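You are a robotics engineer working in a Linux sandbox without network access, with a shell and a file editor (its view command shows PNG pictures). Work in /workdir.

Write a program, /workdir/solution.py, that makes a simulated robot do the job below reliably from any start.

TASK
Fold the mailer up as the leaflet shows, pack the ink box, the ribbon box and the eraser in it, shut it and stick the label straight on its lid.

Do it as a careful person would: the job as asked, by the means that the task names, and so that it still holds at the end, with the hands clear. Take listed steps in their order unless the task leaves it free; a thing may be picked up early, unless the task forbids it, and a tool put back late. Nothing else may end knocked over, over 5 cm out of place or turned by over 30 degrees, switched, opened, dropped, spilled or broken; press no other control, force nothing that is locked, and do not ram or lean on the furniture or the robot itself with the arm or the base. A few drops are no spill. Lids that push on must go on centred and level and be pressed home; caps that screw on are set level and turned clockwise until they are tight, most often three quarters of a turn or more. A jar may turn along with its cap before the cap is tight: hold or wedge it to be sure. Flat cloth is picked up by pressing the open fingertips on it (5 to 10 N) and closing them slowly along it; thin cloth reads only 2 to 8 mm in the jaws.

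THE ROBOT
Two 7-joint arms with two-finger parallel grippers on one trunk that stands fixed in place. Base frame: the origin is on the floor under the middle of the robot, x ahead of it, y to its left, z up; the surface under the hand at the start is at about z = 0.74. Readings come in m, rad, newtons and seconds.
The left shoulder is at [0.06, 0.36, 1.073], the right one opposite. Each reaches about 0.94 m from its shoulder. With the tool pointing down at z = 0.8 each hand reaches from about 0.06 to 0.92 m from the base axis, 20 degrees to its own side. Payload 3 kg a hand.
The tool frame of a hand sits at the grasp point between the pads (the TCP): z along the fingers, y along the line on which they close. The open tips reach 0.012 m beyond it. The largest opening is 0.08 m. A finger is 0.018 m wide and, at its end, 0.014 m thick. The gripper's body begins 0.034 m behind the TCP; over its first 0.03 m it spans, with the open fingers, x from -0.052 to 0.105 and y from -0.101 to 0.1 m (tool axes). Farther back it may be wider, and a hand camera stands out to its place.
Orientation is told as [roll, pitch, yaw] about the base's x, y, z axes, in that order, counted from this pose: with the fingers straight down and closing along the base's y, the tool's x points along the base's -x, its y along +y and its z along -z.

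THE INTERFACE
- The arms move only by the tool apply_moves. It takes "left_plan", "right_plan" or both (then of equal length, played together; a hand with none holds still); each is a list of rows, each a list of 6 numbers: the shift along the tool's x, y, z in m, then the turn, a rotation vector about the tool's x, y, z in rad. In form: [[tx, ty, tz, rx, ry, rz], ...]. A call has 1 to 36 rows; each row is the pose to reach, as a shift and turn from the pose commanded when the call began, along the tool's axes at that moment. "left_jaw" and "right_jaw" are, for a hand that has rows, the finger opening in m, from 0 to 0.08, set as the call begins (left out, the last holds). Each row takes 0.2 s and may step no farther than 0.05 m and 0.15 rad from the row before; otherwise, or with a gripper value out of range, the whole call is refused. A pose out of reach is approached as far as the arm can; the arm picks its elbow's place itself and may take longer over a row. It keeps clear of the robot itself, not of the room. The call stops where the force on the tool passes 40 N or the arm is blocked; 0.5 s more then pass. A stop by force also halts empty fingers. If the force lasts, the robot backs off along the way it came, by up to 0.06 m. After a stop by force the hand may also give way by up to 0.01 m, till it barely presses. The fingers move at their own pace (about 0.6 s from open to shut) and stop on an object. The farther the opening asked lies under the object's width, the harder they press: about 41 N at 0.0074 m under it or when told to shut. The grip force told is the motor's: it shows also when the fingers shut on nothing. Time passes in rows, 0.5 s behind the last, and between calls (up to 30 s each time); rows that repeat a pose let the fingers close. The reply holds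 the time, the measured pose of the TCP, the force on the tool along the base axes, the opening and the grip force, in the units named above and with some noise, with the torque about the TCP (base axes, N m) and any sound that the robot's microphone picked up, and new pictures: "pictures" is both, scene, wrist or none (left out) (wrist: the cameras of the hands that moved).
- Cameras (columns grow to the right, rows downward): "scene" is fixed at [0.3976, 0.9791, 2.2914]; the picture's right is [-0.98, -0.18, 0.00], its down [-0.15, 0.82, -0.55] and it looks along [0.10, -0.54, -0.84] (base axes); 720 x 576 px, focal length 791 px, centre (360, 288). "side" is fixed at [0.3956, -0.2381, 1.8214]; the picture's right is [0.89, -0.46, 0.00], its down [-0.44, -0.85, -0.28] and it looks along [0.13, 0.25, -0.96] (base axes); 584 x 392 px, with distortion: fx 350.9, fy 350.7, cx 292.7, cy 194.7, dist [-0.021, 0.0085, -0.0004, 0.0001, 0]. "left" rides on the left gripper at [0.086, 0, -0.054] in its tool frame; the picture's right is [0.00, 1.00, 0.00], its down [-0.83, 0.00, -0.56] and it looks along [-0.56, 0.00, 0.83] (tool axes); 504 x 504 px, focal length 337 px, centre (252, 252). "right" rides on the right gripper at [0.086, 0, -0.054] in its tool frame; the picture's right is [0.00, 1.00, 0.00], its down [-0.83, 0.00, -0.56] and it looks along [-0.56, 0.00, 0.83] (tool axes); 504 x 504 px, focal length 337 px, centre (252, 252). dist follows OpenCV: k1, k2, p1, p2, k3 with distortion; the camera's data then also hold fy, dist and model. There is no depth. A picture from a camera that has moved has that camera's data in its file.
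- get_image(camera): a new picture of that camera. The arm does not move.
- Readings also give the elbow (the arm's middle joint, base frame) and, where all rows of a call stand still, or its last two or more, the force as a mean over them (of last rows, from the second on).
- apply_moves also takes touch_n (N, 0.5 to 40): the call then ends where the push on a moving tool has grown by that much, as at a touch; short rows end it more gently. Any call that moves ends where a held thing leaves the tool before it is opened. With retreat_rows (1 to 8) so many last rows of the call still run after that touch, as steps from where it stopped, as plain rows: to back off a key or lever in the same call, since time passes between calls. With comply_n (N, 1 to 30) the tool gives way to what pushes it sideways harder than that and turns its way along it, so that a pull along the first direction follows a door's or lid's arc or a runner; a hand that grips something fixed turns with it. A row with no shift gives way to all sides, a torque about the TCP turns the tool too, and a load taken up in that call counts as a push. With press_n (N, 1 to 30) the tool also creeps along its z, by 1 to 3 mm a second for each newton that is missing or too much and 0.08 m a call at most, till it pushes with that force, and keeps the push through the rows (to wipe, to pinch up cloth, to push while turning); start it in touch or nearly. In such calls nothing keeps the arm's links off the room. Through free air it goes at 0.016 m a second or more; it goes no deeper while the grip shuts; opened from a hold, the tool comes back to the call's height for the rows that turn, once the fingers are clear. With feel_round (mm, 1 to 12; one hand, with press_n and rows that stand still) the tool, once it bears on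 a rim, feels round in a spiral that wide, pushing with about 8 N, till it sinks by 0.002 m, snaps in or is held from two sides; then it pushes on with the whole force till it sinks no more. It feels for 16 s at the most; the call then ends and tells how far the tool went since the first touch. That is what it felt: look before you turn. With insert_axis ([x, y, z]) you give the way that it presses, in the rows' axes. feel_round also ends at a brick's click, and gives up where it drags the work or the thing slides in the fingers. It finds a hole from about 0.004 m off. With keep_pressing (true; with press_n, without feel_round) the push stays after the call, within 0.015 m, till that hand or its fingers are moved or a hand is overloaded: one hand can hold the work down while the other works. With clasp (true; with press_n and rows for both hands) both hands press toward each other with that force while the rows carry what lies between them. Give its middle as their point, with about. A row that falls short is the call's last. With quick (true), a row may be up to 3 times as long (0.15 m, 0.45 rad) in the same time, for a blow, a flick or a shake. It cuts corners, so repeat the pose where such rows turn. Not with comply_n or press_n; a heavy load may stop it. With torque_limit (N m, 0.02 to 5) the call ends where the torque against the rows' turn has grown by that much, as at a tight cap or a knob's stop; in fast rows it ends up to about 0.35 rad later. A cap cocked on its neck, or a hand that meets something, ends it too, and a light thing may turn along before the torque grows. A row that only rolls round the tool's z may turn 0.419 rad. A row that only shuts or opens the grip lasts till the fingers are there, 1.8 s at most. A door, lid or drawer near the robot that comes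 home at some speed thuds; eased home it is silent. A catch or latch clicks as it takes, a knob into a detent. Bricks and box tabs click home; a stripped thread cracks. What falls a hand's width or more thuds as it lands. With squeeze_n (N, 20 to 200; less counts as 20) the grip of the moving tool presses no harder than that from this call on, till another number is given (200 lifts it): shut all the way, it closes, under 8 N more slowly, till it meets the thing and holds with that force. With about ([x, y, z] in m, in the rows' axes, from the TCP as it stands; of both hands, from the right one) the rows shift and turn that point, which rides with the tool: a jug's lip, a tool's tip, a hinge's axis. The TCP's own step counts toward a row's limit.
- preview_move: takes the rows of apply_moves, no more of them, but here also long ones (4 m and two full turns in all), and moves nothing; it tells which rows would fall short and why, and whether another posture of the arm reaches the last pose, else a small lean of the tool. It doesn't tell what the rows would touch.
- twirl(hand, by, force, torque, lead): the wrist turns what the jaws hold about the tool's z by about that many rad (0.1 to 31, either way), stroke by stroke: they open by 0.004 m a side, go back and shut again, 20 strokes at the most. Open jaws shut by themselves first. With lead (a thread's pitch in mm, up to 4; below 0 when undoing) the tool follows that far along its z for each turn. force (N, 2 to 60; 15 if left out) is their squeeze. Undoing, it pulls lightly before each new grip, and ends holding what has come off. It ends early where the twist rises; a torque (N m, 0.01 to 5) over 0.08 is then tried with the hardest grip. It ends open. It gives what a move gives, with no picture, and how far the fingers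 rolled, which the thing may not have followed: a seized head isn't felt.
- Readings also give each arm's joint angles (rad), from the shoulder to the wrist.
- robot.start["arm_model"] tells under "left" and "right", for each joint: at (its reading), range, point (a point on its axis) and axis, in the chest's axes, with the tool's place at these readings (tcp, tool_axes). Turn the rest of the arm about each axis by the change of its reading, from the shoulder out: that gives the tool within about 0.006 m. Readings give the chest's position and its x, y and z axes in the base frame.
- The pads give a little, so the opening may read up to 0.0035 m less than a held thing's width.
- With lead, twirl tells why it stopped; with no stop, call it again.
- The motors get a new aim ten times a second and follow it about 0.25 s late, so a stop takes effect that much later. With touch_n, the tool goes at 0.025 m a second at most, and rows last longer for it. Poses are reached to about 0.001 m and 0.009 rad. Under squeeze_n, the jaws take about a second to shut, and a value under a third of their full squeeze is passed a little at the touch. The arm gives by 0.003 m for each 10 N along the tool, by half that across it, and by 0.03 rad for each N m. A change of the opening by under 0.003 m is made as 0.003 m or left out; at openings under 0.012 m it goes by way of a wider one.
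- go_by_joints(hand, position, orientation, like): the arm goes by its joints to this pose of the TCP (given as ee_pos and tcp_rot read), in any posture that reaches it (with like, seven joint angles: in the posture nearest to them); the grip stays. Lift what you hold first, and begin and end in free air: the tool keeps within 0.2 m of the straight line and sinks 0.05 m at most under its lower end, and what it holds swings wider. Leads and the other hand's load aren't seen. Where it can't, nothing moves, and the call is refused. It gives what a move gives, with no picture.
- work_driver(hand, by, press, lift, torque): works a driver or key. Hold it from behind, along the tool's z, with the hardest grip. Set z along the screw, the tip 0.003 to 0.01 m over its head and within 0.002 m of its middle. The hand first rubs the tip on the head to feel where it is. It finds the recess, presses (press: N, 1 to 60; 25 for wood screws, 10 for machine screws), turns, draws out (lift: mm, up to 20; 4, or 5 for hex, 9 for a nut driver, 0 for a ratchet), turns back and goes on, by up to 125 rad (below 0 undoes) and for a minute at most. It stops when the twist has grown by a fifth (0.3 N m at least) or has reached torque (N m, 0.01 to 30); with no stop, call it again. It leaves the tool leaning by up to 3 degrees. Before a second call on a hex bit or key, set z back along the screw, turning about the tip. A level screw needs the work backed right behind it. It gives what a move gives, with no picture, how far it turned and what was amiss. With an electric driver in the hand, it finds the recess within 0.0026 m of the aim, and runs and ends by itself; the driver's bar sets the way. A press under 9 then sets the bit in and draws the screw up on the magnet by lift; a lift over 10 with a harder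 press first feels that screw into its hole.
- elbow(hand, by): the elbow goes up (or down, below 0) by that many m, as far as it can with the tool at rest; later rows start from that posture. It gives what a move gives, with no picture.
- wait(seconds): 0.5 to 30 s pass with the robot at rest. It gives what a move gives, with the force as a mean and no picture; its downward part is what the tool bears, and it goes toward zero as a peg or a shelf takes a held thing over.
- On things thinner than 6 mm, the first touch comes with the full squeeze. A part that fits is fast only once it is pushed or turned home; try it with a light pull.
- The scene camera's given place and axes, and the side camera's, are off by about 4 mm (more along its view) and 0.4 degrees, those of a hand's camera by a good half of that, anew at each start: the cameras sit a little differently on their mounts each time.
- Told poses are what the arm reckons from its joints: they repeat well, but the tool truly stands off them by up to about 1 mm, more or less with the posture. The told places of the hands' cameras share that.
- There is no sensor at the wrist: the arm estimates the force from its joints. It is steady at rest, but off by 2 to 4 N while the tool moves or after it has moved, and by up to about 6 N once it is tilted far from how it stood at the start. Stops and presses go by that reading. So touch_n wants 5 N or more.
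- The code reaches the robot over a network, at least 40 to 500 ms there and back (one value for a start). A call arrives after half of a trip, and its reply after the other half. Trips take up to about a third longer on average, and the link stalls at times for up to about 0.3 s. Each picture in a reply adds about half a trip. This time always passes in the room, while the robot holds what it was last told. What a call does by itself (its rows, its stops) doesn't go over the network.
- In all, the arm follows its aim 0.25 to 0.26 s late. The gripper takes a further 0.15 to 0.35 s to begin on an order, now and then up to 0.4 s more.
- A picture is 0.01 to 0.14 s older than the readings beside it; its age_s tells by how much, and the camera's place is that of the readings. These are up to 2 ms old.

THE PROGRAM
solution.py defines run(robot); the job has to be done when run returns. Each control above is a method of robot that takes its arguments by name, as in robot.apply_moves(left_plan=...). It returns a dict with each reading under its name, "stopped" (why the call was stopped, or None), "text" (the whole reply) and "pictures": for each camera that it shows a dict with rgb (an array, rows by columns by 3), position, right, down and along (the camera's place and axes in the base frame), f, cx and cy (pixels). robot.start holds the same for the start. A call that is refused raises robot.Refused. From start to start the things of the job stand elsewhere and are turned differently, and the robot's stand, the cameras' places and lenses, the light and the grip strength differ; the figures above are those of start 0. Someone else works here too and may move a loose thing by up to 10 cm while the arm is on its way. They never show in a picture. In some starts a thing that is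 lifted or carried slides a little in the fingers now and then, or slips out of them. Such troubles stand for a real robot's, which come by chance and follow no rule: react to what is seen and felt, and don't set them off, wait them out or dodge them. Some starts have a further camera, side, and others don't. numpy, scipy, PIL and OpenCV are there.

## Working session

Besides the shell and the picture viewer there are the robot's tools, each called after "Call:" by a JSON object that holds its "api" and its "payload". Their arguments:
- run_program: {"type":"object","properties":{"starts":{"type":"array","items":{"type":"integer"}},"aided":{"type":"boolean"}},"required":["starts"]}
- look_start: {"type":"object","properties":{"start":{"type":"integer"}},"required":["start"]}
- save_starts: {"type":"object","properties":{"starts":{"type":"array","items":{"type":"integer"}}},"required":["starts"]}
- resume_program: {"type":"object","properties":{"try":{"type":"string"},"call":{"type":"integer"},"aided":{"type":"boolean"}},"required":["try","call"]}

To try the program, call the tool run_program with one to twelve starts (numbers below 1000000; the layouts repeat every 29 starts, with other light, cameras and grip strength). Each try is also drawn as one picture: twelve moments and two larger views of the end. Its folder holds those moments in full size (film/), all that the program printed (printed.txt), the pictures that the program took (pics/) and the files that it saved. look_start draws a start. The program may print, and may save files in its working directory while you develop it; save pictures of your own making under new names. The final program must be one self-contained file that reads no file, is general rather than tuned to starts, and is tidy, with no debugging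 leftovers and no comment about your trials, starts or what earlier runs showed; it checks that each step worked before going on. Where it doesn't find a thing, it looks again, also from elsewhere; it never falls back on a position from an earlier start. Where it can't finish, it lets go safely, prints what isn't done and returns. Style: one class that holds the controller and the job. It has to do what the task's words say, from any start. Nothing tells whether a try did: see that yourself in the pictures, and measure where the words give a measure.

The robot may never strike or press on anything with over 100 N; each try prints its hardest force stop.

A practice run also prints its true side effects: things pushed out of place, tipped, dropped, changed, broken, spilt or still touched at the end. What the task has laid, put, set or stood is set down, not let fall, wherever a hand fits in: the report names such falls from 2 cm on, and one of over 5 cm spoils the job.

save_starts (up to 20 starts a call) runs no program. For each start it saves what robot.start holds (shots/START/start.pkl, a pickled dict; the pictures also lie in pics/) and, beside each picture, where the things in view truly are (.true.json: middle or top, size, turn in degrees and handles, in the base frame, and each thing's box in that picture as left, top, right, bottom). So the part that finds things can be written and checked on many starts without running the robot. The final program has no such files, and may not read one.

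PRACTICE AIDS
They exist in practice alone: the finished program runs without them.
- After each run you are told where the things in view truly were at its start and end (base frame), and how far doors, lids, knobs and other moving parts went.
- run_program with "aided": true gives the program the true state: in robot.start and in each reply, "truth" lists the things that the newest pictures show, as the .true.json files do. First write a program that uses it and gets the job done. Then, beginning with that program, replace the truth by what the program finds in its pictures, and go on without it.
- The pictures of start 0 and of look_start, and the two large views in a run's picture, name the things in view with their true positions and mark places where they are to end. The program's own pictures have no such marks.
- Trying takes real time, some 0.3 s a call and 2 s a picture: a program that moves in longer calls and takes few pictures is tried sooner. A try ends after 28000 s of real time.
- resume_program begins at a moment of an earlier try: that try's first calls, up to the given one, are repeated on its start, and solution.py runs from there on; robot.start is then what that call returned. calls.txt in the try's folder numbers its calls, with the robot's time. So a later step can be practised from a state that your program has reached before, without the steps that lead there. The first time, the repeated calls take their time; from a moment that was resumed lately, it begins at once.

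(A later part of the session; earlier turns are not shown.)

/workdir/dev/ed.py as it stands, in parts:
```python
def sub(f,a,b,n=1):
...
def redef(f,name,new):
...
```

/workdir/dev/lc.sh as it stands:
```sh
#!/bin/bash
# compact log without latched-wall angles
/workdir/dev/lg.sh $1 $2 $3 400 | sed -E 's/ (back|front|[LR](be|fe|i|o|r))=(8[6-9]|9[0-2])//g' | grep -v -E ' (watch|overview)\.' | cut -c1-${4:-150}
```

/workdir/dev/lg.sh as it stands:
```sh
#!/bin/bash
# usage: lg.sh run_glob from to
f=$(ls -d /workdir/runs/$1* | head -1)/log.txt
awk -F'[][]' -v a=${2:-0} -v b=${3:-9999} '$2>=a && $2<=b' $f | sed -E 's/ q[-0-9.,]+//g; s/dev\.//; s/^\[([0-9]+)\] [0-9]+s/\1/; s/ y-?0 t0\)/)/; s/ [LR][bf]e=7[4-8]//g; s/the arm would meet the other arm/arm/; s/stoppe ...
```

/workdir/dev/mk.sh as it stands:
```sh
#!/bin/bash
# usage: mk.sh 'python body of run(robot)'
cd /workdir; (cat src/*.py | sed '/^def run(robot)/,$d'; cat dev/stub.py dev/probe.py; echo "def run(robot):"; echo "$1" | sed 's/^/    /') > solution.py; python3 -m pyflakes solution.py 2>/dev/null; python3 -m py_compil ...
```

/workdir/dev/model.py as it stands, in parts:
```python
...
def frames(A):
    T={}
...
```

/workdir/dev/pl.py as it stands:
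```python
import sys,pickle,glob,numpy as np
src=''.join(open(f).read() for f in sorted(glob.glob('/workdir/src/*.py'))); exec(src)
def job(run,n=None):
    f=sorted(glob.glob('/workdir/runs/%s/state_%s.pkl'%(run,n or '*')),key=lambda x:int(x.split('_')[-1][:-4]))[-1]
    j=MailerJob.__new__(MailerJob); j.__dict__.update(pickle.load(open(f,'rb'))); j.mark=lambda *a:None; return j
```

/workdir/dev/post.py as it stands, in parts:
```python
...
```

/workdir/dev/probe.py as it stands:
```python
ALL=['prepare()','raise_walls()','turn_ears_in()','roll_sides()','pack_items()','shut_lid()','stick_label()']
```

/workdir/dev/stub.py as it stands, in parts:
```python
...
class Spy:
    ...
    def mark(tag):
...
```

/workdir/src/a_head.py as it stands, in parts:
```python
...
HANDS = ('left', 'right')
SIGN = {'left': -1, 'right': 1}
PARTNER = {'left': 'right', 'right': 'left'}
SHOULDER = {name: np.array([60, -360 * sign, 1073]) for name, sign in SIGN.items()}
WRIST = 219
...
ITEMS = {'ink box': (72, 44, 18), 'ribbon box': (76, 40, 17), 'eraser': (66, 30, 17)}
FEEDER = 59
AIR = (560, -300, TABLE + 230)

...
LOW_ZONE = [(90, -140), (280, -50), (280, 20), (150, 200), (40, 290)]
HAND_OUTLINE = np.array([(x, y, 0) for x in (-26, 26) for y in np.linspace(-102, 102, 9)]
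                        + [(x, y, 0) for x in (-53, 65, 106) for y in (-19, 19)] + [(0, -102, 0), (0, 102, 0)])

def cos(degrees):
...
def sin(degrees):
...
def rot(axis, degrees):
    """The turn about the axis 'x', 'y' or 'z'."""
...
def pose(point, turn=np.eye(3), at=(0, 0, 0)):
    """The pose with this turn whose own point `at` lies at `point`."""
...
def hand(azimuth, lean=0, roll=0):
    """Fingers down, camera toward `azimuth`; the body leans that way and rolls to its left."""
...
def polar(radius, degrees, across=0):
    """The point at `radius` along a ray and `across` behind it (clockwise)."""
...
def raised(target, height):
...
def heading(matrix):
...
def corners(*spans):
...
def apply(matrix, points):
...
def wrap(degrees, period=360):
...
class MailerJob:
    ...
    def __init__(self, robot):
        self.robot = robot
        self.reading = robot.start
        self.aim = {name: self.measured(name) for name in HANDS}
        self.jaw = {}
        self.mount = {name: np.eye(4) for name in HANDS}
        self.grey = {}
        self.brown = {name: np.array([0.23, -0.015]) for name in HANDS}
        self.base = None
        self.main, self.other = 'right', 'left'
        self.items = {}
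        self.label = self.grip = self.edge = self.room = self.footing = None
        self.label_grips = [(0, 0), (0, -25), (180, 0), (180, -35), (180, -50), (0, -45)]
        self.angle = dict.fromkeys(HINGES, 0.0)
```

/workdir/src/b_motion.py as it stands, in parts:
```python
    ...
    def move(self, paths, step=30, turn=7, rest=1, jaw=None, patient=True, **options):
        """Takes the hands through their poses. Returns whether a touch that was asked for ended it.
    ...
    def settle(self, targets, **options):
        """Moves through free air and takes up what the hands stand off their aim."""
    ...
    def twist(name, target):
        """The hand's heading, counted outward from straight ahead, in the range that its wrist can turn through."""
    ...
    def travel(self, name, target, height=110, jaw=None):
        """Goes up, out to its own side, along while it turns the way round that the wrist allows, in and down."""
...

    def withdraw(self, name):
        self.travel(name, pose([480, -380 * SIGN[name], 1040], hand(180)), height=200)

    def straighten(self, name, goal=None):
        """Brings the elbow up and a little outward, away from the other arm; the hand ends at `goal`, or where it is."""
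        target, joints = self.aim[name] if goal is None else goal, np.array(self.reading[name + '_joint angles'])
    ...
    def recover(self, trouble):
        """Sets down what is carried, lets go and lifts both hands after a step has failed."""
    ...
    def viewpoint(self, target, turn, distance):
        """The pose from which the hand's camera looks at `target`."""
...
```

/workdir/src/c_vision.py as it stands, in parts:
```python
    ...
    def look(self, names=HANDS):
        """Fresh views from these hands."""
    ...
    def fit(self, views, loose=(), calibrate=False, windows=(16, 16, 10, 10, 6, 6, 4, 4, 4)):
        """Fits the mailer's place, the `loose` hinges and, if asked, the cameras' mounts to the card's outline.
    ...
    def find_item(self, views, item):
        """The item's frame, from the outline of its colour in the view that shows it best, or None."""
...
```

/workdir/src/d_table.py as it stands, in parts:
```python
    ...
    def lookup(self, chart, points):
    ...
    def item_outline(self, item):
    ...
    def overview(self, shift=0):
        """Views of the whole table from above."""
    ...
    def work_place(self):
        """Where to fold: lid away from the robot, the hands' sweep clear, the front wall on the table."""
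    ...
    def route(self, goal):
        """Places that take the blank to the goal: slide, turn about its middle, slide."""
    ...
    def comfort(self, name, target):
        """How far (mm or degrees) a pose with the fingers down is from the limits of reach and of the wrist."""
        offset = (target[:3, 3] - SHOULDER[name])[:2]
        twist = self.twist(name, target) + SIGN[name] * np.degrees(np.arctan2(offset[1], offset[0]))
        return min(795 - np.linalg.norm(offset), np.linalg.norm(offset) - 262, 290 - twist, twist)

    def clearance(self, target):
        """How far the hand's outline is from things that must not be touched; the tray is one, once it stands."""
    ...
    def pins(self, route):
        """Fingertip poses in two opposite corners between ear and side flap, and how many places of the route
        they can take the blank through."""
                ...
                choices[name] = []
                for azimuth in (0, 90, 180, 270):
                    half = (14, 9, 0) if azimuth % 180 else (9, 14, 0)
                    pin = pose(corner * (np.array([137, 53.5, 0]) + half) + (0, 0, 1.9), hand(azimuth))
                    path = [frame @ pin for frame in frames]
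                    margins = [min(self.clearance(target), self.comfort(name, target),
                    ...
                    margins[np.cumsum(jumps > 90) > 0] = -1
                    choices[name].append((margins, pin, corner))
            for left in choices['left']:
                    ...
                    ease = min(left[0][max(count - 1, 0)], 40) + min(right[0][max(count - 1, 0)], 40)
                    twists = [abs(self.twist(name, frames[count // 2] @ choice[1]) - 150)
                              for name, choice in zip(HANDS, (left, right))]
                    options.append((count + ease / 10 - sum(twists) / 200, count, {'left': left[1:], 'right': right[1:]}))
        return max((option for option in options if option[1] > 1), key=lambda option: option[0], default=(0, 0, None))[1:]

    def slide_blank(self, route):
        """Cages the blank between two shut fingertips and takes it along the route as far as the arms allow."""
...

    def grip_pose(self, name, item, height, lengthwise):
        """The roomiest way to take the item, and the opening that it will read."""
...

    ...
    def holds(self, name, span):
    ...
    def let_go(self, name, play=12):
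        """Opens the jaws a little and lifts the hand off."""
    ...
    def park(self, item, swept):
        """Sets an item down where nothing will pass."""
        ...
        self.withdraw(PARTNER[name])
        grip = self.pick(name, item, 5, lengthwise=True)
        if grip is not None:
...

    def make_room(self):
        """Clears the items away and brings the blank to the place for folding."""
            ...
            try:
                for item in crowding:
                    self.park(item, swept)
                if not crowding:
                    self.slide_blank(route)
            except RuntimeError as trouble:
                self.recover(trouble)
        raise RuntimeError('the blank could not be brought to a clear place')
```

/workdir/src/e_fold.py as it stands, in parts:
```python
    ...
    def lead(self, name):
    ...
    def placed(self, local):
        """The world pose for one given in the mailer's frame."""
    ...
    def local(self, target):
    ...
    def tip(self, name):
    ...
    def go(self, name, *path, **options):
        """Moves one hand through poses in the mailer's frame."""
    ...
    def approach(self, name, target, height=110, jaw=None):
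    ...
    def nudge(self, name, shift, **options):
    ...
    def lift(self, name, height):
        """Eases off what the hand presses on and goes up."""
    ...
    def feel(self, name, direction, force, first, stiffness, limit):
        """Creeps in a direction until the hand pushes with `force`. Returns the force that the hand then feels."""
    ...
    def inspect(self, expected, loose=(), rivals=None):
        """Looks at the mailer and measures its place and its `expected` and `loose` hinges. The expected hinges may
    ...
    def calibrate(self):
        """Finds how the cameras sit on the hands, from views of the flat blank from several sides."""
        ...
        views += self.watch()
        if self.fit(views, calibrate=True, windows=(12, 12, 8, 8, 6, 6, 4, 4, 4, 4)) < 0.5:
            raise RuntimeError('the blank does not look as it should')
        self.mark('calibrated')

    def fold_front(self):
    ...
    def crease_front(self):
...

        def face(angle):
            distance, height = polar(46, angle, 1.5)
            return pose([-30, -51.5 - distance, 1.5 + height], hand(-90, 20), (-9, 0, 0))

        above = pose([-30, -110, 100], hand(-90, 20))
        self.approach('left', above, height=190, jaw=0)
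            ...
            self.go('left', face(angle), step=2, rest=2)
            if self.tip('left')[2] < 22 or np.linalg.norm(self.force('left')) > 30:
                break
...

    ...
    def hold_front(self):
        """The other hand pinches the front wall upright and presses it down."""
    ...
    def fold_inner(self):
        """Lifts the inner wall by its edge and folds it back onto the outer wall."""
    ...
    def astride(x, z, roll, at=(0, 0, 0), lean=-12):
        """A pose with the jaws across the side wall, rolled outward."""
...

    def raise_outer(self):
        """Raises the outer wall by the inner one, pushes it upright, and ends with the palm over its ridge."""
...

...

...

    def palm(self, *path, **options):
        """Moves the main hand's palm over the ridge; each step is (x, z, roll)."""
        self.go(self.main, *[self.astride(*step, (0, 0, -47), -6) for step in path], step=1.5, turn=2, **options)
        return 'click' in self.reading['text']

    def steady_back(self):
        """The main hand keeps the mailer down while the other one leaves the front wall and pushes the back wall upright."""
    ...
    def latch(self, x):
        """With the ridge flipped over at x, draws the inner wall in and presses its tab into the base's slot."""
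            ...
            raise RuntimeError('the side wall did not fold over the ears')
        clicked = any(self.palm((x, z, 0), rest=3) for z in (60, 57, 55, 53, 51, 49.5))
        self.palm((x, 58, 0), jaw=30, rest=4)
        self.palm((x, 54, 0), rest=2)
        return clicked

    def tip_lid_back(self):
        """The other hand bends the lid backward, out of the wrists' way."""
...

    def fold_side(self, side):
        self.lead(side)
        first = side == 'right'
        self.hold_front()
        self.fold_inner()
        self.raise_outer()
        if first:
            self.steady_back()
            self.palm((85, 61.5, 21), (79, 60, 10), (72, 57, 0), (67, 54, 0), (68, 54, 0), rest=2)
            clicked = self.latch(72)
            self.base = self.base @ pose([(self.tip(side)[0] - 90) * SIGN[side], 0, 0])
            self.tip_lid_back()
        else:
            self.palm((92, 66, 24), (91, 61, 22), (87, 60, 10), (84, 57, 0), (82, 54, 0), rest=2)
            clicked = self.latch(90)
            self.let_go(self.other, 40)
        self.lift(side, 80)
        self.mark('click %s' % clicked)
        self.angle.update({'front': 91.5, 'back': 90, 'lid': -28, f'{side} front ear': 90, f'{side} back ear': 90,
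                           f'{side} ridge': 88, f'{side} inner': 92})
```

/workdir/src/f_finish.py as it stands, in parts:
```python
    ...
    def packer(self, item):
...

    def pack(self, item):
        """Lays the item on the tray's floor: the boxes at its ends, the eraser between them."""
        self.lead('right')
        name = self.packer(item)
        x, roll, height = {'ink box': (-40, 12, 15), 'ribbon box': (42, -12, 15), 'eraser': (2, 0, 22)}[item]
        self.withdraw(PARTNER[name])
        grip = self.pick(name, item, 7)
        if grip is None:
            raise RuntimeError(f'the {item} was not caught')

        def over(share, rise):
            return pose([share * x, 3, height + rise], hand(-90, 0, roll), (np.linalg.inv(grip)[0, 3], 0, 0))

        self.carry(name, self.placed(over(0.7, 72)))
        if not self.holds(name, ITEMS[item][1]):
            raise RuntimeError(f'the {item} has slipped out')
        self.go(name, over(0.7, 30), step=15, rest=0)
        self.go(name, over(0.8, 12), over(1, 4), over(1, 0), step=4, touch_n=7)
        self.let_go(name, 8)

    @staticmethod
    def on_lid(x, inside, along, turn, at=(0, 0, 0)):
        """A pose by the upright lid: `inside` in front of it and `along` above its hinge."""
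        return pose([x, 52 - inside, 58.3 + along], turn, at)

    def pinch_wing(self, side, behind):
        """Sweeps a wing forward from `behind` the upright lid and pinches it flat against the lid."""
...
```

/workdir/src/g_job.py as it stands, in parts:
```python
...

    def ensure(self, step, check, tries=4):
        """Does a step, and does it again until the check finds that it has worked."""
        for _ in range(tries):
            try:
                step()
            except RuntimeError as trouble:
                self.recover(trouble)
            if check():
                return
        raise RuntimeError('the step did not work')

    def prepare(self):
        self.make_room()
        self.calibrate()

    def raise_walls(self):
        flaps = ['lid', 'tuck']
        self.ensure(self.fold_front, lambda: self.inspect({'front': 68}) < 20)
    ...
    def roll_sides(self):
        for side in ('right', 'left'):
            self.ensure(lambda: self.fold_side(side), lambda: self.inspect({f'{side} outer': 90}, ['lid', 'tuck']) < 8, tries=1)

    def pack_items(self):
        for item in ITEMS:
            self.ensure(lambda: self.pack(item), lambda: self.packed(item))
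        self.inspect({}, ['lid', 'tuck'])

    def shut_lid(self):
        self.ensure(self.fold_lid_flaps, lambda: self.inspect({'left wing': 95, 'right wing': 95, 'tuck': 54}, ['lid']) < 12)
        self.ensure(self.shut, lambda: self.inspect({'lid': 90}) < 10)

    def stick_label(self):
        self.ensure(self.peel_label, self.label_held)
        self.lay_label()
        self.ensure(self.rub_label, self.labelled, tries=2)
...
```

```bash
cd /workdir/dev; python3 - <<'E'
from ed import *
# --- motion
redef('b','withdraw','''
    def withdraw(self, name):
        side = -SIGN[name]
        self.travel(name, pose([480, side * (380 + max(side * self.base[1, 3], 0)), 1040], hand(180)), height=200)
''')
sub('a','''HAND_OUTLINE = np.array([(x, y, 0) for x in (-26, 26) for y in np.linspace(-102, 102, 9)]
                        + [(x, y, 0) for x in (-53, 65, 106) for y in (-19, 19)] + [(0, -102, 0), (0, 102, 0)])''',
'''HAND_OUTLINE = np.array([(x, y, -44) for x in (-26, 0, 26) for y in np.linspace(-102, 102, 9)]
                        + [(x, y, -55) for x in (-53, 65, 106) for y in (-19, 19)])''')
sub('d','''        """How far (mm or degrees) a pose with the fingers down is from the limits of reach and of the wrist."""
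        offset = (target[:3, 3] - SHOULDER[name])[:2]''','''        """How far (mm or degrees) a pose with the fingers about down is from the limits of reach and of the wrist."""
        offset = (apply(target, (0, 0, -WRIST)) - SHOULDER[name])[:2]''')
sub('d','''                for azimuth in (0, 90, 180, 270):
                    half = (14, 9, 0) if azimuth % 180 else (9, 14, 0)
                    pin = pose(corner * (np.array([137, 53.5, 0]) + half) + (0, 0, 1.9), hand(azimuth))
''','''                for azimuth, lean in corners((0, 90, 180, 270), (0, 20)):
                    half = np.array([14, 9, 0] if azimuth % 180 else [9, 14, 0])
                    pin = pose(corner * (137, 53.5, 0) + (0, 0, 1.9), rot('y', -corner[0] * lean)) @ pose(corner * half, hand(azimuth))
''')
sub('d','''choices[name].append((margins, pin, corner))''','''choices[name].append((margins, lean, pin, corner))''')
sub('d','''                    twists = [abs(self.twist(name, frames[count // 2] @ choice[1]) - 150)
                              for name, choice in zip(HANDS, (left, right))]
                    options.append((count + ease / 10 - sum(twists) / 200, count, {'left': left[1:], 'right': right[1:]}))''',
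'''                    strain = sum(abs(self.twist(name, frames[count // 2] @ pin) - 150) / 200 + lean
                                 for name, (_, lean, pin, _) in zip(HANDS, (left, right)))
                    options.append((count + ease / 10 - strain, count, {'left': left[2:], 'right': right[2:]}))''')
redef('d','grip_pose','''
    def grip_pose(self, name, item, place, lengthwise=False):
        """The roomiest way to take the item, were it in this place: its margin, the pose and the opening that it will read."""
        length, width, _ = ITEMS[item]
        others = [self.item_outline(other) for other in self.items if other != item]
        options = []
        for azimuth in (0, 180, 90, 270)[:4 if lengthwise and length < 70 else 2]:
            span = length if azimuth % 180 else width
            for shift in (0, 12)[:1 if azimuth % 180 else 2]:
                target = place @ pose([0, 0, 6], hand(azimuth), (-shift, 0, 0))
                fingers = apply(target, corners((-9, 9), np.array([-1, 1]) * (min(span + 22, 80) / 2 + 14), [0]))
                gap = min(np.linalg.norm((fingers[:, None] - other)[..., :2], axis=2).min() for other in others)
                margin = min(self.clearance(target), self.comfort(name, target), gap - 8, 20)
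                options.append((margin - shift / 3 - 6 * (span == length) - abs(self.twist(name, target) - 150) / 60,
                                margin, target, span))
        return max(options, key=lambda option: option[0])[1:]

    def drag(self, name, item):
        """Draws an item that can't be gripped where it lies to where it can, with the shut fingertips on its top."""
        place, options = self.items[item], []
        for bearing, distance, azimuth in corners(range(0, 360, 30), (50, 80, 110), (90, 180, 270)):
            way = np.array([cos(bearing), sin(bearing), 0])
            turn = rot('z', bearing) @ rot('y', 20) @ hand(azimuth - bearing)
            top = pose(place[:3, 3] - 11 * way + (0, 0, ITEMS[item][2] + 4), turn)
            there = pose(distance * way)
            margin = min(self.grip_pose(name, item, there @ place)[0], self.lookup(self.footing, (there @ place)[:3, 3]) - 45,
                         *(min(self.comfort(name, end), self.lookup(self.room, apply(end, HAND_OUTLINE)).min())
                           for end in (top, there @ top)))
            options.append((margin - distance / 10 - abs(azimuth - 180) / 10, top, there))
        _, top, there = max(options, key=lambda option: option[0])
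        self.travel(name, raised(top, 12), height=210, jaw=0)
        self.lead('right')
        self.feel(name, (0, 0, -1), 7, first=11, stiffness=2.5, limit=25)
        self.move({name: [there @ self.aim[name]]}, step=6, rest=2)
        self.lift(name, 70)
        self.items[item] = there @ place
''')
redef('d','pick','''
    def pick(self, name, item, lengthwise=False):
        """Takes the item from the table. Returns the hand's pose in the item's frame, or None if it wasn't caught."""
        for _ in range(4):
            if self.grip_pose(name, item, self.items[item], lengthwise)[0] < -10:
                self.drag(name, item)
            _, target, _ = self.grip_pose(name, item, self.items[item], lengthwise)
            self.travel(name, raised(target, 85), height=210 if self.angle['back'] > 45 else 110, jaw=80)
            expected, found = self.items[item], self.find_item(self.look([name]), item)
            if found is None:
                return None
            self.items[item] = found
            if np.linalg.norm((found - expected)[:2, 3]) < 20:
                break
        _, target, span = self.grip_pose(name, item, self.items[item], lengthwise)
        if abs(wrap(heading(target) - heading(self.aim[name]))) > 20:
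            self.travel(name, raised(target, 85))
        self.settle({name: raised(target, 25)}, jaw=min(span + 22, 80))
        if self.move({name: [target]}, step=5, touch_n=7):
            return None
        self.move({name: [target]}, rest=5, jaw=0)
        return np.linalg.inv(self.items[item]) @ target if self.holds(name, span) else None
''')
sub('d',"self.pick(name, item, 5, lengthwise=True)","self.pick(name, item, lengthwise=True)")
sub('f',"self.pick(name, item, 7)","self.pick(name, item)")
sub('f',"{'ink box': (-40, 12, 15), 'ribbon box': (42, -12, 15), 'eraser': (2, 0, 22)}","{'ink box': (-40, 12, 15), 'ribbon box': (42, -12, 15), 'eraser': (2, 0, 21)}")
redef('f','carry','''
    def carry(self, name, way_in):
        """Takes a held item, low over the table where that is free, to the hand's side of the mailer and along the way in."""
        here, sign = self.aim[name], SIGN[name]
        x, y, z = apply(np.linalg.inv(self.base), here[:3, 3])
        beside = self.base @ pose([250 * sign, 0, z], hand(-90))
        path = [here, pose(apply(self.base, (sign * max(sign * x, 250), y, z)), here[:3, :3]), pose(beside[:3, 3], here[:3, :3])]
        way = np.linspace([step[:3, 3] for step in path[:-1]], [step[:3, 3] for step in path[1:]], 12)
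        path.append(pose(beside[:3, 3], hand(-sign * (self.twist(name, here) + self.twist(name, beside)) / 2)))
        height = 26 if self.lookup(self.room, way[2:]).min() > 60 else 85
        self.move({name: [raised(step, height) for step in (*path, beside)]}, step=30, rest=0)
        self.go(name, *way_in, step=40, rest=2)
''')
sub('f','''        def over(share, rise):
            return pose([share * x, 3, height + rise], hand(-90, 0, roll), (np.linalg.inv(grip)[0, 3], 0, 0))

        self.carry(name, self.placed(over(0.7, 72)))
        if not self.holds(name, ITEMS[item][1]):
            raise RuntimeError(f'the {item} has slipped out')
        self.go(name, over(0.7, 30), step=15, rest=0)
        self.go(name, over(0.8, 12), over(1, 4), over(1, 0), step=4, touch_n=7)
''','''        def over(across, rise):
            return pose([across, 3, height + rise], hand(-90, 0, roll), (np.linalg.inv(grip)[0, 3], 0, 0))

        side = SIGN[name]
        self.carry(name, [over(190 * side, 28), over(150 * side, 68), over(0.7 * x, 68), over(0.7 * x, 67), over(0.7 * x, 30)])
        if not self.holds(name, ITEMS[item][1]):
            raise RuntimeError(f'the {item} has slipped out')
        self.go(name, over(0.8 * x, 12), over(x, 4), over(x, 0), step=4, touch_n=7)
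''')
# --- folding
sub('e','''            return pose([-30, -51.5 - distance, 1.5 + height], hand(-90, 20), (-9, 0, 0))

        above = pose([-30, -110, 100], hand(-90, 20))''','''            return pose([-30, -51.5 - distance, 1.5 + height], hand(-90, 5), (-9, 0, 0))

        above = pose([-30, -105, 100], hand(-90, 5))''')
sub('e',"self.tip('left')[2] < 22 or","self.tip('left')[2] < 24.3 or")
redef('e','raise_outer','''
    def lift_outer(self):
        """Raises the outer wall by the inner one, far enough for it to stay off the table."""
        def pinched(angle):
            roll = np.interp(angle, [10, 70], [0, 14])
            return self.astride(*polar(63.8, angle) + polar(20.5, 90 + roll) + (93.3, 1.5), -roll)

        self.go(self.main, *[self.astride(160, z, 0) for z in (80, 79, 78, 60, 35, 25, 22)], jaw=40)
        self.go(self.main, self.astride(157, 22, 0), jaw=0, rest=4)
        self.go(self.main, *map(pinched, range(4, 77, 4)))
        self.go(self.main, self.astride(113, 83, -14, (0, -10, 0)), jaw=20, rest=3)
        self.go(self.main, self.astride(140, 84, 0, (0, -25, 0)), jaw=80, step=8)

    def push_outer(self):
        """Pushes the outer wall upright with one finger, brings the other one down behind the inner wall, and ends with
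        the palm over the ridge."""
        def pad(x, z, roll, gap=80, lean=-12):
            return self.astride(x, z, roll, (0, -gap / 2, 0), lean)

        upright = polar(49, 88) + (93.3, 1.5)
        self.go(self.main, pad(160, 70, 20), pad(160, 40, 35), pad(150, 23, 35), jaw=80, step=12)
        self.go(self.main, *[pad(*polar(49, angle) + (93.3, 1.5), 35) for angle in range(28, 90, 4)])
        for gap in (70, 63, 56, 50):
            self.go(self.main, pad(*upright, 36, gap), jaw=gap, step=1.5, rest=2)
        self.go(self.main, pad(95, 44, 30, 46, -6), pad(95, 30, 26, 46, -6), pad(94, 21, 24, 46, -6), jaw=46, step=5, rest=3)
''')
sub('e','''        clicked = any(self.palm((x, z, 0), rest=3) for z in (60, 57, 55, 53, 51, 49.5))
''','''        for z in (60, 57, 55, 53, 51, 49.5):
            self.palm((x, z, 0), rest=3)
            if 'click' in self.reading['text']:
                self.mark('click')
                break
''')
sub('e','''        self.palm((x, 54, 0), rest=2)
        return clicked
''','''        self.palm((x, 54, 0), rest=2)
''')
sub('e','''step=1.5, turn=2, **options)
        return 'click' in self.reading['text']
''','''step=1.5, turn=2, **options)
''')
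redef('e','fold_side','''
    def fold_side(self, side):
        """Rolls a side flap over the ears and latches it, from as far as it has come."""
        self.lead(side)
        self.hold_front()
        if self.angle[f'{side} outer'] < 20:
            if self.angle[f'{side} ridge'] + self.angle[f'{side} inner'] < 60:
                self.fold_inner()
            self.lift_outer()
        self.push_outer()
        if side == 'right':
            self.steady_back()
            self.palm((85, 61.5, 21), (79, 60, 10), (72, 57, 0), (67, 54, 0), (68, 54, 0), rest=2)
            self.latch(72)
            self.base = self.base @ pose([self.tip(side)[0] - 90, 0, 0])
            self.tip_lid_back()
            self.angle.update({'front': 91.5, 'back': 90, 'lid': -28})
        else:
            self.palm((92, 66, 24), (91, 61, 22), (87, 60, 10), (84, 57, 0), (82, 54, 0), rest=2)
            self.latch(90)
            self.let_go(self.other, 40)
        self.lift(side, 80)

    def side_latched(self, side):
        walls = [f'{side} {part}' for part in ('outer', 'ridge', 'inner')]
        latched = dict(zip(walls, (90, 88, 92)))
        sprung = [(0, 0, 0), (0, 0, 25), (0, 0, 80), (35, 0, 76), (50, 0, 76), (55, 25, 76), (55, 50, 76)]
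        if self.inspect(latched, ['lid', 'tuck'], [dict(zip(walls, angles)) for angles in sprung]) > 20:
            self.fit(self.look(), ['front', 'back', 'lid'] * (side == 'right'))
            return False
        self.angle.update({**latched, 'front': 91.5, 'back': 90, f'{side} front ear': 90, f'{side} back ear': 90})
        return True
''')
redef('g','ensure','''
    def ensure(self, step, check, tries=4):
        """Does a step, and does it again until the check finds that it has worked."""
        for _ in range(tries):
            self.attempt(step)
            worked = self.attempt(check)
            if worked or worked is None and check():
                return
        raise RuntimeError('the step did not work')

    def attempt(self, action):
        """What the action returns, or None after trouble."""
        try:
            return action()
        except RuntimeError as trouble:
            return self.recover(trouble)
''')
sub('g','''        self.make_room()
        self.calibrate()
''','''        self.ensure(self.make_room, self.calibrate, tries=2)
''')
sub('e','''        if self.fit(views, calibrate=True, windows=(12, 12, 8, 8, 6, 6, 4, 4, 4, 4)) < 0.5:
            raise RuntimeError('the blank does not look as it should')
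        self.mark('calibrated')
''','''        return self.fit(views, calibrate=True, windows=(12, 12, 8, 8, 6, 6, 4, 4, 4, 4)) > 0.5
''')
sub('g','''        self.ensure(self.make_room, self.calibrate, tries=2)
''','''        self.make_room()
        if not (self.attempt(self.calibrate) or self.calibrate()):
            raise RuntimeError('the blank does not look as it should')
''')
sub('g','''lambda: self.inspect({f'{side} outer': 90}, ['lid', 'tuck']) < 8, tries=1)''','''lambda: self.side_latched(side))''')
sub('d','''            try:
                for item in crowding:
                    self.park(item, swept)
                if not crowding:
                    self.slide_blank(route)
            except RuntimeError as trouble:
                self.recover(trouble)
''','''            for item in crowding:
                self.attempt(lambda: self.park(item, swept))
            if not crowding:
                self.attempt(lambda: self.slide_blank(route))
''')
E
cd /workdir; python3 - <<'E'
import sys,time; sys.path.insert(0,'dev')
from pl import *
j=job('104_start15'); g=j.work_place(); r=j.route(g); t=time.time(); c,p=j.pins(r); print(c,len(r),time.time()-t,{n:(v[0][:3,3].round(),v[0][:3,2].round(2),heading(v[0]).round()) for n,v in p.items()})
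for d in sorted(glob.glob('runs/104_*')+glob.glob('runs/099_*')):
    run=d[5:]; ns=sorted(int(f.split('_')[-1][:-4]) for f in glob.glob(d+'/state_*')); o=run
    for n in ns[1:2]+[n for n in ns if n>180][:1]:
        j=job(run,n)
        if j.room is None: continue
        if n>180: j.angle['back']=90
        o+=' | '+' '.join('%d'%j.grip_pose(j.packer(i),i,j.items[i],n<=180)[0] for i in ITEMS)
    print(o,end=';  ')
E
```

```text
13 29 0.22465181350708008 {'left': (array([145.,  68.,   5.]), array([ 0.34,  0.  , -0.94]), np.float64(180.0)), 'right': (array([-146.,  -68.,    2.]), array([ 0.,  0., -1.]), np.float64(180.0))}
099_start0 | 20 20 20 | 20 20 20;  099_start12 | 20 20 20 | 20 20 20;  099_start2 | 20 20 20 | 20 20 20;  099_start25 | 20 20 20 | 20 20 20;  099_start4 | 20 20 20 | 20 20 20;  099_start8 | 20 20 20 | 20 20 20;  104_start1 | 20 20 17 | 20 20 20;  104_start12 | 20 20 20 | 20 20 20;  104_start15 | 20 20 15;  104_start22 | 20 20 -8 | 20 20 -7;  104_start3 | 20 20 20 | 20 20 20;  104_start4 | 20 20 20 | 20 20 20;  104_start5 | 20 20 20;  104_start8 | 20 20 20 | 20 20 20;  
```

```bash
cd /workdir/dev; python3 - <<'E'
from ed import *
sub('d',"lengthwise)[0] < -10:","lengthwise)[0] < 3:")
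E
cd /workdir
dev/mk.sh 'dev(robot,["pack_items()"],resume=("104_start12",441))'
```

```text
(no output)
```

Call:
{"api": "resume_program", "payload": {"try": "104_start12", "call": 441, "aided": true}}

```text
start 12: the program ran to its end; ended at 1064 s after 67 calls; force stops 0; side effects: none; picture: runs/105_start12/film.png
truly, at the start (base frame, m): mailer middle [0.553, 0.06, 0.741], turned 76.0 degrees; ink box middle [0.443, 0.409, 0.749], turned 161.0 degrees; mailer inside top [0.549, 0.061, 0.743], turned 76.0 degrees; ribbon box middle [0.489, 0.311, 0.748], turned -142.0 degrees; eraser middle [0.404, -0.229, 0.748], turned -19.0 degrees; label middle [0.5, -0.293, 0.799], turned -63.0 degrees; label feeder middle [0.533, -0.276, 0.775], turned -63.0 degrees; mailer left front ear middle [0.602, -0.068, 0.741], turned to -0.0 degrees (shut 90.0, open 0.0); mailer right lid wing middle [0.423, 0.198, 0.741], turned to 0.0 degrees (shut 90.0, open 0.0); mailer right back ear middle [0.504, 0.188, 0.741], turned to 0.0 degrees (shut 90.0, open 0.0); mailer left inner wall middle [0.508, -0.119, 0.741], turned to -0.0 degrees (shut 90.0, open 0.0); mailer left wall top middle [0.516, -0.089, 0.741], turned to -0.0 degrees (shut 90.0, open 0.0); mailer left outer wall middle [0.523, -0.058, 0.741], turned to -0.0 degrees (shut 90.0, open 0.0); mailer right wall top middle [0.59, 0.209, 0.741], turned to -0.0 degrees (shut 90.0, open 0.0); mailer right outer wall middle [0.582, 0.178, 0.741], turned to -0.0 degrees (shut 90.0, open 0.0); mailer right inner wall middle [0.597, 0.239, 0.741], turned to -0.0 degrees (shut 90.0, open 0.0)
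truly, at the end (base frame, m): mailer middle [0.478, 0.106, 0.741], turned -89.0 degrees; ink box middle [0.481, 0.148, 0.752], turned -179.0 degrees; mailer inside top [0.482, 0.106, 0.743], turned -89.0 degrees; ribbon box middle [0.481, 0.064, 0.751], turned 180.0 degrees; eraser middle [0.479, 0.103, 0.751], turned 1.0 degrees; label middle [0.5, -0.293, 0.799], turned -63.0 degrees; mailer left lid wing middle [0.552, 0.21, 0.843], turned to -0.0 degrees (shut 90.0, open 0.0); mailer right lid wing middle [0.556, 0.004, 0.843], turned to -0.5 degrees (shut 90.0, open 0.0); mailer tuck flap middle [0.589, 0.108, 0.908], turned to -1.4 degrees (shut 90.0, open 0.0); mailer right wall top middle [0.48, 0.016, 0.799], turned to 88.7 degrees (shut 90.0, open 0.0); mailer left wall top middle [0.477, 0.196, 0.799], turned to 88.8 degrees (shut 90.0, open 0.0); mailer lid middle [0.554, 0.107, 0.843], turned to -27.0 degrees (shut 90.0, open 0.0); mailer right back ear middle [0.509, 0.016, 0.769], turned to 89.4 degrees (shut 90.0, open 0.0); mailer left back ear middle [0.506, 0.196, 0.769], turned to 89.4 degrees (shut 90.0, open 0.0); mailer right outer wall middle [0.48, 0.012, 0.77], turned to 89.5 degrees (shut 90.0, open 0.0); mailer left outer wall middle [0.477, 0.199, 0.77], turned to 89.5 degrees (shut 90.0, open 0.0)
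truly, parts that move: mailer left front ear turns from 90 (shut) to 0 (open) degrees: -0 at the start, -38 to 145.5 on the way, 89.4 at the end; mailer right lid wing turns from 90 (shut) to 0 (open) degrees: 0 at the start, -0.5 to 0.1 on the way, -0.5 at the end; mailer right back ear turns from 90 (shut) to 0 (open) degrees: 0 at the start, -1.2 to 147 on the way, 89.4 at the end; mailer left inner wall turns from 90 (shut) to 0 (open) degrees: -0 at the start, -0 to 154.6 on the way, 90.5 at the end; mailer left wall top turns from 90 (shut) to 0 (open) degrees: -0 at the start, -0.5 to 90.1 on the way, 88.8 at the end; mailer left outer wall turns from 90 (shut) to 0 (open) degrees: -0 at the start, -0.1 to 90.5 on the way, 89.5 at the end; mailer right wall top turns from 90 (shut) to 0 (open) degrees: -0 at the start, -1.5 to 90.3 on the way, 88.7 at the end; mailer right outer wall turns from 90 (shut) to 0 (open) degrees: -0 at the start, -0 to 90.4 on the way, 89.5 at the end
```

```bash
cd /workdir; dev/lc.sh 105_start12 441 520 125 | grep -v "withdraw\|straighten\|travel\|look" | sed -E 's/ (lid|tuck|Lw|Rw)=-?[0-9]+//g'; grep " at " runs/105_start12/marks.txt | cut -c1-50
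```

```text
446 feel.nudge L(-140.3,-3.8,23.7) F(-0,-0,1) o0.0 M(1,-1,1)
447 feel.nudge L(-140.3,-3.8,23.6) F(-0,-2,5) o0.0 M(1,-1,1)
448 pick.drag L(-235.5,51.2,23.3) F(1,-1,4) o0.0 M(1,-1,1) MOVED ink box [55. 95.  0.] 0 MOVED ribbon box [19
449 drag.lift L(-235.5,50.1,25.8) F(0,-0,-2) o0.0 M(1,-1,1)
450 lift.settle L(-235.6,50.2,93.6) F(0,1,-2) o0.0 M(1,-1,1)
453 pick.settle L(-246.1,43.5,31.0) F(-1,1,-1) o66.0 M(1,-1,1)
454 pack.pick L(-245.7,43.2,6.0) F(-0,-0,0) o66.0 M(1,-1,1)
455 pack.pick L(-245.6,43.1,6.2) F(0,-0,-0) o43.2 M(1,-1,1)
456 pack.carry L(-249.7,-0.6,31.9) F(1,-0,-1) o43.2 M(1,-1,1) MOVED ink box [-44.   5.  26.] 2
457 pack.carry L(-28.5,-10.3,44.6) F(1,1,-0) o43.2 M(1,-1,1) MOVED ink box [  -9. -222.   12.] 0
458 attempt.pack L(-40.1,-10.1,14.8) F(0,-1,1) o43.2 M(1,-1,1) MOVED ink box [  1.  12. -30.] 0
459 pack.let_go L(-40.0,-10.1,14.9) F(0,-1,2) o51.2 M(1,-1,1)
460 pack.let_go L(-40.1,-10.3,84.9) F(0,0,-1) o51.2 M(1,-1,1)
473 pick.settle L(-283.8,127.8,31.0) F(0,0,-0) o62.1 M(1,-1,1)
474 pack.pick L(-283.8,127.7,5.9) F(0,0,1) o62.1 M(1,-1,1)
475 pack.pick L(-283.8,127.7,5.8) F(0,1,1) o38.4 M(1,-1,1)
476 pack.carry L(-248.8,0.2,32.5) F(0,-0,-1) o38.4 M(1,-1,1) MOVED ribbon box [-128.  -35.   26.] -22
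477 pack.carry L(29.6,4.1,43.9) F(0,1,-2) o38.4 M(1,-1,1) MOVED ribbon box [   5. -278.   11.] 0
478 attempt.pack L(42.4,4.1,14.4) F(-1,-0,-1) o38.4 M(1,-0,2 y-0 t1) MOVED ribbon box [  0. -13. -29.] 0
479 pack.let_go L(42.3,4.1,14.4) F(-1,0,-1) o46.6 M(2,1,1 y1 t0)
480 pack.let_go L(42.6,4.4,83.8) F(-0,1,-1) o46.6 M(2,1,1 y1 t0)
492 pick.settle R(334.4,-78.1,30.8) F(0,1,0) o51.7 M(1,-1,1)
493 pack.pick R(334.4,-78.6,6.1) F(-1,0,0) o51.7 M(1,-1,1)
494 pack.pick R(334.3,-78.5,6.6) F(-2,-0,2) o28.1 M(1,-1,1)
495 pack.carry R(249.9,0.1,31.9) F(-1,-0,0) o28.1 M(1,-1,1) MOVED eraser [77. 85. 23.] 20
496 pack.carry R(1.7,0.9,51.3) F(-1,0,-1) o28.1 M(1,-1,1) MOVED eraser [ -3. 249.  20.] 0
497 attempt.pack R(1.5,1.1,21.1) F(-0,-1,-0) o28.1 M(1,-1,1) MOVED eraser [  1.  -1. -31.] 0
498 pack.let_go R(1.5,1.1,21.1) F(-0,-0,0) o36.0 M(-1,-1,1)
499 pack.let_go R(1.6,1.4,91.0) F(-1,0,-2) o36.0 M(-1,-1,1)
[465] 985s ink box at [-40.   6.] 94  M(1,-1,1 y-0
[485] 1022s ribbon box at [42.  2.] -90  M(1,-1,1 
[502] 1053s eraser at [4. 1.] -90  M(0,-1,1 y0 t0)
```

```bash
cd /workdir/dev; python3 - <<'E'
from ed import *
sub('a',"FEEDER = 59\n","# item: its place along the tray, and the roll and height of the fingertips that lay it there\nSLOTS = {'ink box': (-40, 12, 15), 'ribbon box': (42, -12, 15), 'eraser': (2, 0, 21)}\nFEEDER = 59\n")
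sub('a',"self.label = self.grip =","self.fallen = self.label = self.grip =")
sub('d','''        place, options = self.items[item], []
''','''        place, options = self.items[item], []
        others = np.array([self.items[other][:3, 3] for other in self.items if other != item])
''')
sub('d','''                           for end in (top, there @ top)))
''','''                           for end in (top, there @ top)),
                         np.linalg.norm(others - place[:3, 3] - (distance + 40) * way, axis=1).min() - 90)
''')
redef('f','packed','''
    def locate(self, item):
        """Looks into the tray for the item; where it isn't there, looks for it all over the table."""
        name = self.packer(item)
        self.withdraw(PARTNER[name])
        self.travel(name, self.base @ self.viewpoint((0, 10, 0), hand(-90, -20), 310), height=210, jaw=80)
        views = self.look([name])
        self.fit(views, ['lid'])
        for shift in (0, 90, -90, None):
            found = self.find_item(views, item)
            if found is not None:
                self.items[item] = found
                self.mark('%s at %s %.0f' % (item, (np.linalg.inv(self.base) @ found)[:2, 3].round(), heading(np.linalg.inv(self.base) @ found)))
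                return
            if shift is not None:
                views = self.overview(shift)
        raise RuntimeError(f'the {item} was not found')

    def in_tray(self, item):
        return (abs(self.local(self.items[item])[:2, 3]) < (85, 50)).all()

    def seated(self, item):
        """Whether the item was set down in its place, clear of where the wings and the tuck flap will go."""
        place = self.local(self.items[item])
        return (self.fallen != item and abs(wrap(heading(place) - 90, 180)) < 15
                and (abs(place[:2, 3] - (SLOTS[item][0], 3)) < (12, 9)).all())

    def regrip(self, name, item):
        """Takes an item in the tray by its upper edges, after drawing it to where the fingers have room."""
        x, y = self.local(self.items[item])[:2, 3]
        free = {'ink box': -15, 'ribbon box': 26}.get(item, np.clip(x, -28, 28))
        self.approach(name, pose([np.clip(x, -52, 52), np.clip(y, -15, 20), 48], hand(-90)), height=210, jaw=0)
        self.feel(name, (0, 0, -1), 7, first=4, stiffness=2.5, limit=34)
        self.nudge(name, (free - x, 3 - y, 0), step=4, rest=2)
        top = self.tip(name)[2]
        above, target = (pose([free, 3, z], hand(-90)) for z in (top + 8, max(top - 10, 15)))
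        self.go(name, above)
        self.go(name, above, jaw=ITEMS[item][1] + 10, rest=4)
        if self.go(name, target, step=3, touch_n=7):
            return None
        self.go(name, target, jaw=0, rest=5)
        return np.eye(4) if self.holds(name, ITEMS[item][1]) else None
''')
redef('f','pack','''
    def pack(self, item):
        """Lays the item on the tray's floor: the boxes at its ends, the eraser between them."""
        self.lead('right')
        name, inside, self.fallen = self.packer(item), self.in_tray(item), None
        x, roll, height = SLOTS[item]
        self.withdraw(PARTNER[name])
        grip = self.regrip(name, item) if inside else self.pick(name, item)
        if grip is None:
            raise RuntimeError(f'the {item} was not caught')

        def over(across, rise):
            return pose([across, 3, height + rise], hand(-90, 0, roll), (np.linalg.inv(grip)[0, 3], 0, 0))

        side, clear = SIGN[name], 80 - height + abs(roll) / 4
        if inside:
            self.go(name, raised(self.local(self.aim[name]), 10), over(0.7 * x, 18), step=8)
        else:
            self.carry(name, [over(190 * side, 28), over(150 * side, clear), over(0.7 * x, clear), over(0.7 * x, clear - 1),
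                              over(0.7 * x, 30)])
        if not self.holds(name, ITEMS[item][1]):
            self.fallen = item
            raise RuntimeError(f'the {item} has slipped out')
        self.go(name, over(0.8 * x, 12), over(x, 4), over(x, 0), step=4, touch_n=7)
        self.let_go(name, 8)
''')
redef('g','pack_items','''
    def pack_items(self):
        for item in ITEMS:
            for _ in range(5):
                self.attempt(lambda: self.pack(item))
                self.locate(item)
                if self.seated(item):
                    break
            if not self.in_tray(item):
                raise RuntimeError(f'the {item} could not be packed')
        self.inspect({}, ['lid', 'tuck'])
''')
E
cd /workdir; cat >> dev/probe.py <<'E'
def dropper(j):
    where={'ink box':-58,'ribbon box':-10,'eraser':38}; c=j.carry; done=set(); j.fallen=None; pk=j.pack; cur=[None]
    def pack(i): cur[0]=i; pk(i)
    def carry(name,way):
        i=cur[0]
        if i in done: return c(name,way)
        done.add(i); p=way[2].copy(); p[0,3]=where[i]; c(name,[*way[:2],p]); j.go(name,p,jaw=ITEMS[i][1]+8,rest=4); j.go(name,p,jaw=0,rest=4); j.go(name,*way[2:])
    j.pack=pack; j.carry=carry
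E
dev/mk.sh 'dev(robot,[dropper,"pack_items()"],resume=("104_start12",441))'
```

```text
(no output)
```

Call:
{"api": "resume_program", "payload": {"try": "104_start12", "call": 441, "aided": true}}

```text
start 12: the program ran to its end; ended at 1297 s after 202 calls; force stops 0; side effects: mo ink was dropped, not set down; ink box was let fall 7 cm into its place; eraser was let fall 4 cm into its place; picture: runs/106_start12/film.png
truly, at the start (base frame, m): mailer middle [0.553, 0.06, 0.741], turned 76.0 degrees; ink box middle [0.443, 0.409, 0.749], turned 161.0 degrees; mailer inside top [0.549, 0.061, 0.743], turned 76.0 degrees; ribbon box middle [0.489, 0.311, 0.748], turned -142.0 degrees; eraser middle [0.404, -0.229, 0.748], turned -19.0 degrees; label middle [0.5, -0.293, 0.799], turned -63.0 degrees; label feeder middle [0.533, -0.276, 0.775], turned -63.0 degrees; mailer left front ear middle [0.602, -0.068, 0.741], turned to -0.0 degrees (shut 90.0, open 0.0); mailer right lid wing middle [0.423, 0.198, 0.741], turned to 0.0 degrees (shut 90.0, open 0.0); mailer right back ear middle [0.504, 0.188, 0.741], turned to 0.0 degrees (shut 90.0, open 0.0); mailer left inner wall middle [0.508, -0.119, 0.741], turned to -0.0 degrees (shut 90.0, open 0.0); mailer left wall top middle [0.516, -0.089, 0.741], turned to -0.0 degrees (shut 90.0, open 0.0); mailer left outer wall middle [0.523, -0.058, 0.741], turned to -0.0 degrees (shut 90.0, open 0.0); mailer right wall top middle [0.59, 0.209, 0.741], turned to -0.0 degrees (shut 90.0, open 0.0); mailer right outer wall middle [0.582, 0.178, 0.741], turned to -0.0 degrees (shut 90.0, open 0.0); mailer right inner wall middle [0.597, 0.239, 0.741], turned to -0.0 degrees (shut 90.0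, open 0.0)
truly, at the end (base frame, m): mailer middle [0.46, 0.074, 0.741], turned -90.0 degrees; ink box middle [0.464, 0.13, 0.752], turned -179.0 degrees; mailer inside top [0.464, 0.074, 0.743], turned -90.0 degrees; ribbon box middle [0.462, 0.034, 0.751], turned 179.0 degrees; eraser middle [0.462, 0.07, 0.759], turned 0.0 degrees; label middle [0.5, -0.293, 0.799], turned -63.0 degrees; mailer right lid wing middle [0.535, -0.029, 0.843], turned to -0.5 degrees (shut 90.0, open 0.0); mailer left lid wing middle [0.536, 0.176, 0.843], turned to -0.0 degrees (shut 90.0, open 0.0); mailer tuck flap middle [0.569, 0.073, 0.909], turned to -1.3 degrees (shut 90.0, open 0.0); mailer right wall top middle [0.46, -0.017, 0.799], turned to 88.6 degrees (shut 90.0, open 0.0); mailer left wall top middle [0.461, 0.164, 0.799], turned to 88.1 degrees (shut 90.0, open 0.0); mailer lid middle [0.535, 0.073, 0.843], turned to -26.3 degrees (shut 90.0, open 0.0); mailer right back ear middle [0.489, -0.017, 0.769], turned to 89.4 degrees (shut 90.0, open 0.0); mailer left back ear middle [0.49, 0.164, 0.769], turned to 89.4 degrees (shut 90.0, open 0.0); mailer right outer wall middle [0.46, -0.02, 0.77], turned to 89.5 degrees (shut 90.0, open 0.0); mailer right inner wall middle [0.46, -0.013, 0.771], turned to 90.7 degrees (shut 90.0, open 0.0)
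truly, parts that move: mailer left front ear turns from 90 (shut) to 0 (open) degrees: -0 at the start, -0 to 89.4 on the way, 89.4 at the end; mailer right lid wing turns from 90 (shut) to 0 (open) degrees: 0 at the start, -0.5 to 0 on the way, -0.5 at the end; mailer right back ear turns from 90 (shut) to 0 (open) degrees: 0 at the start, 0 to 89.4 on the way, 89.4 at the end; mailer left inner wall turns from 90 (shut) to 0 (open) degrees: -0 at the start, -0 to 91.2 on the way, 91.2 at the end; mailer left wall top turns from 90 (shut) to 0 (open) degrees: -0 at the start, -0 to 88.8 on the way, 88.1 at the end; mailer left outer wall turns from 90 (shut) to 0 (open) degrees: -0 at the start, -0 to 89.5 on the way, 89.5 at the end; mailer right wall top turns from 90 (shut) to 0 (open) degrees: -0 at the start, -0 to 88.7 on the way, 88.6 at the end; mailer right outer wall turns from 90 (shut) to 0 (open) degrees: -0 at the start, -0 to 89.5 on the way, 89.5 at the end
trouble: the ink box has slipped out
trouble: the ink box was not caught
trouble: the ink box was not caught
trouble: the ink box was not caught
trouble: the ink box was not caught
trouble: the ribbon box has slipped out
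trouble: the eraser has slipped out
```

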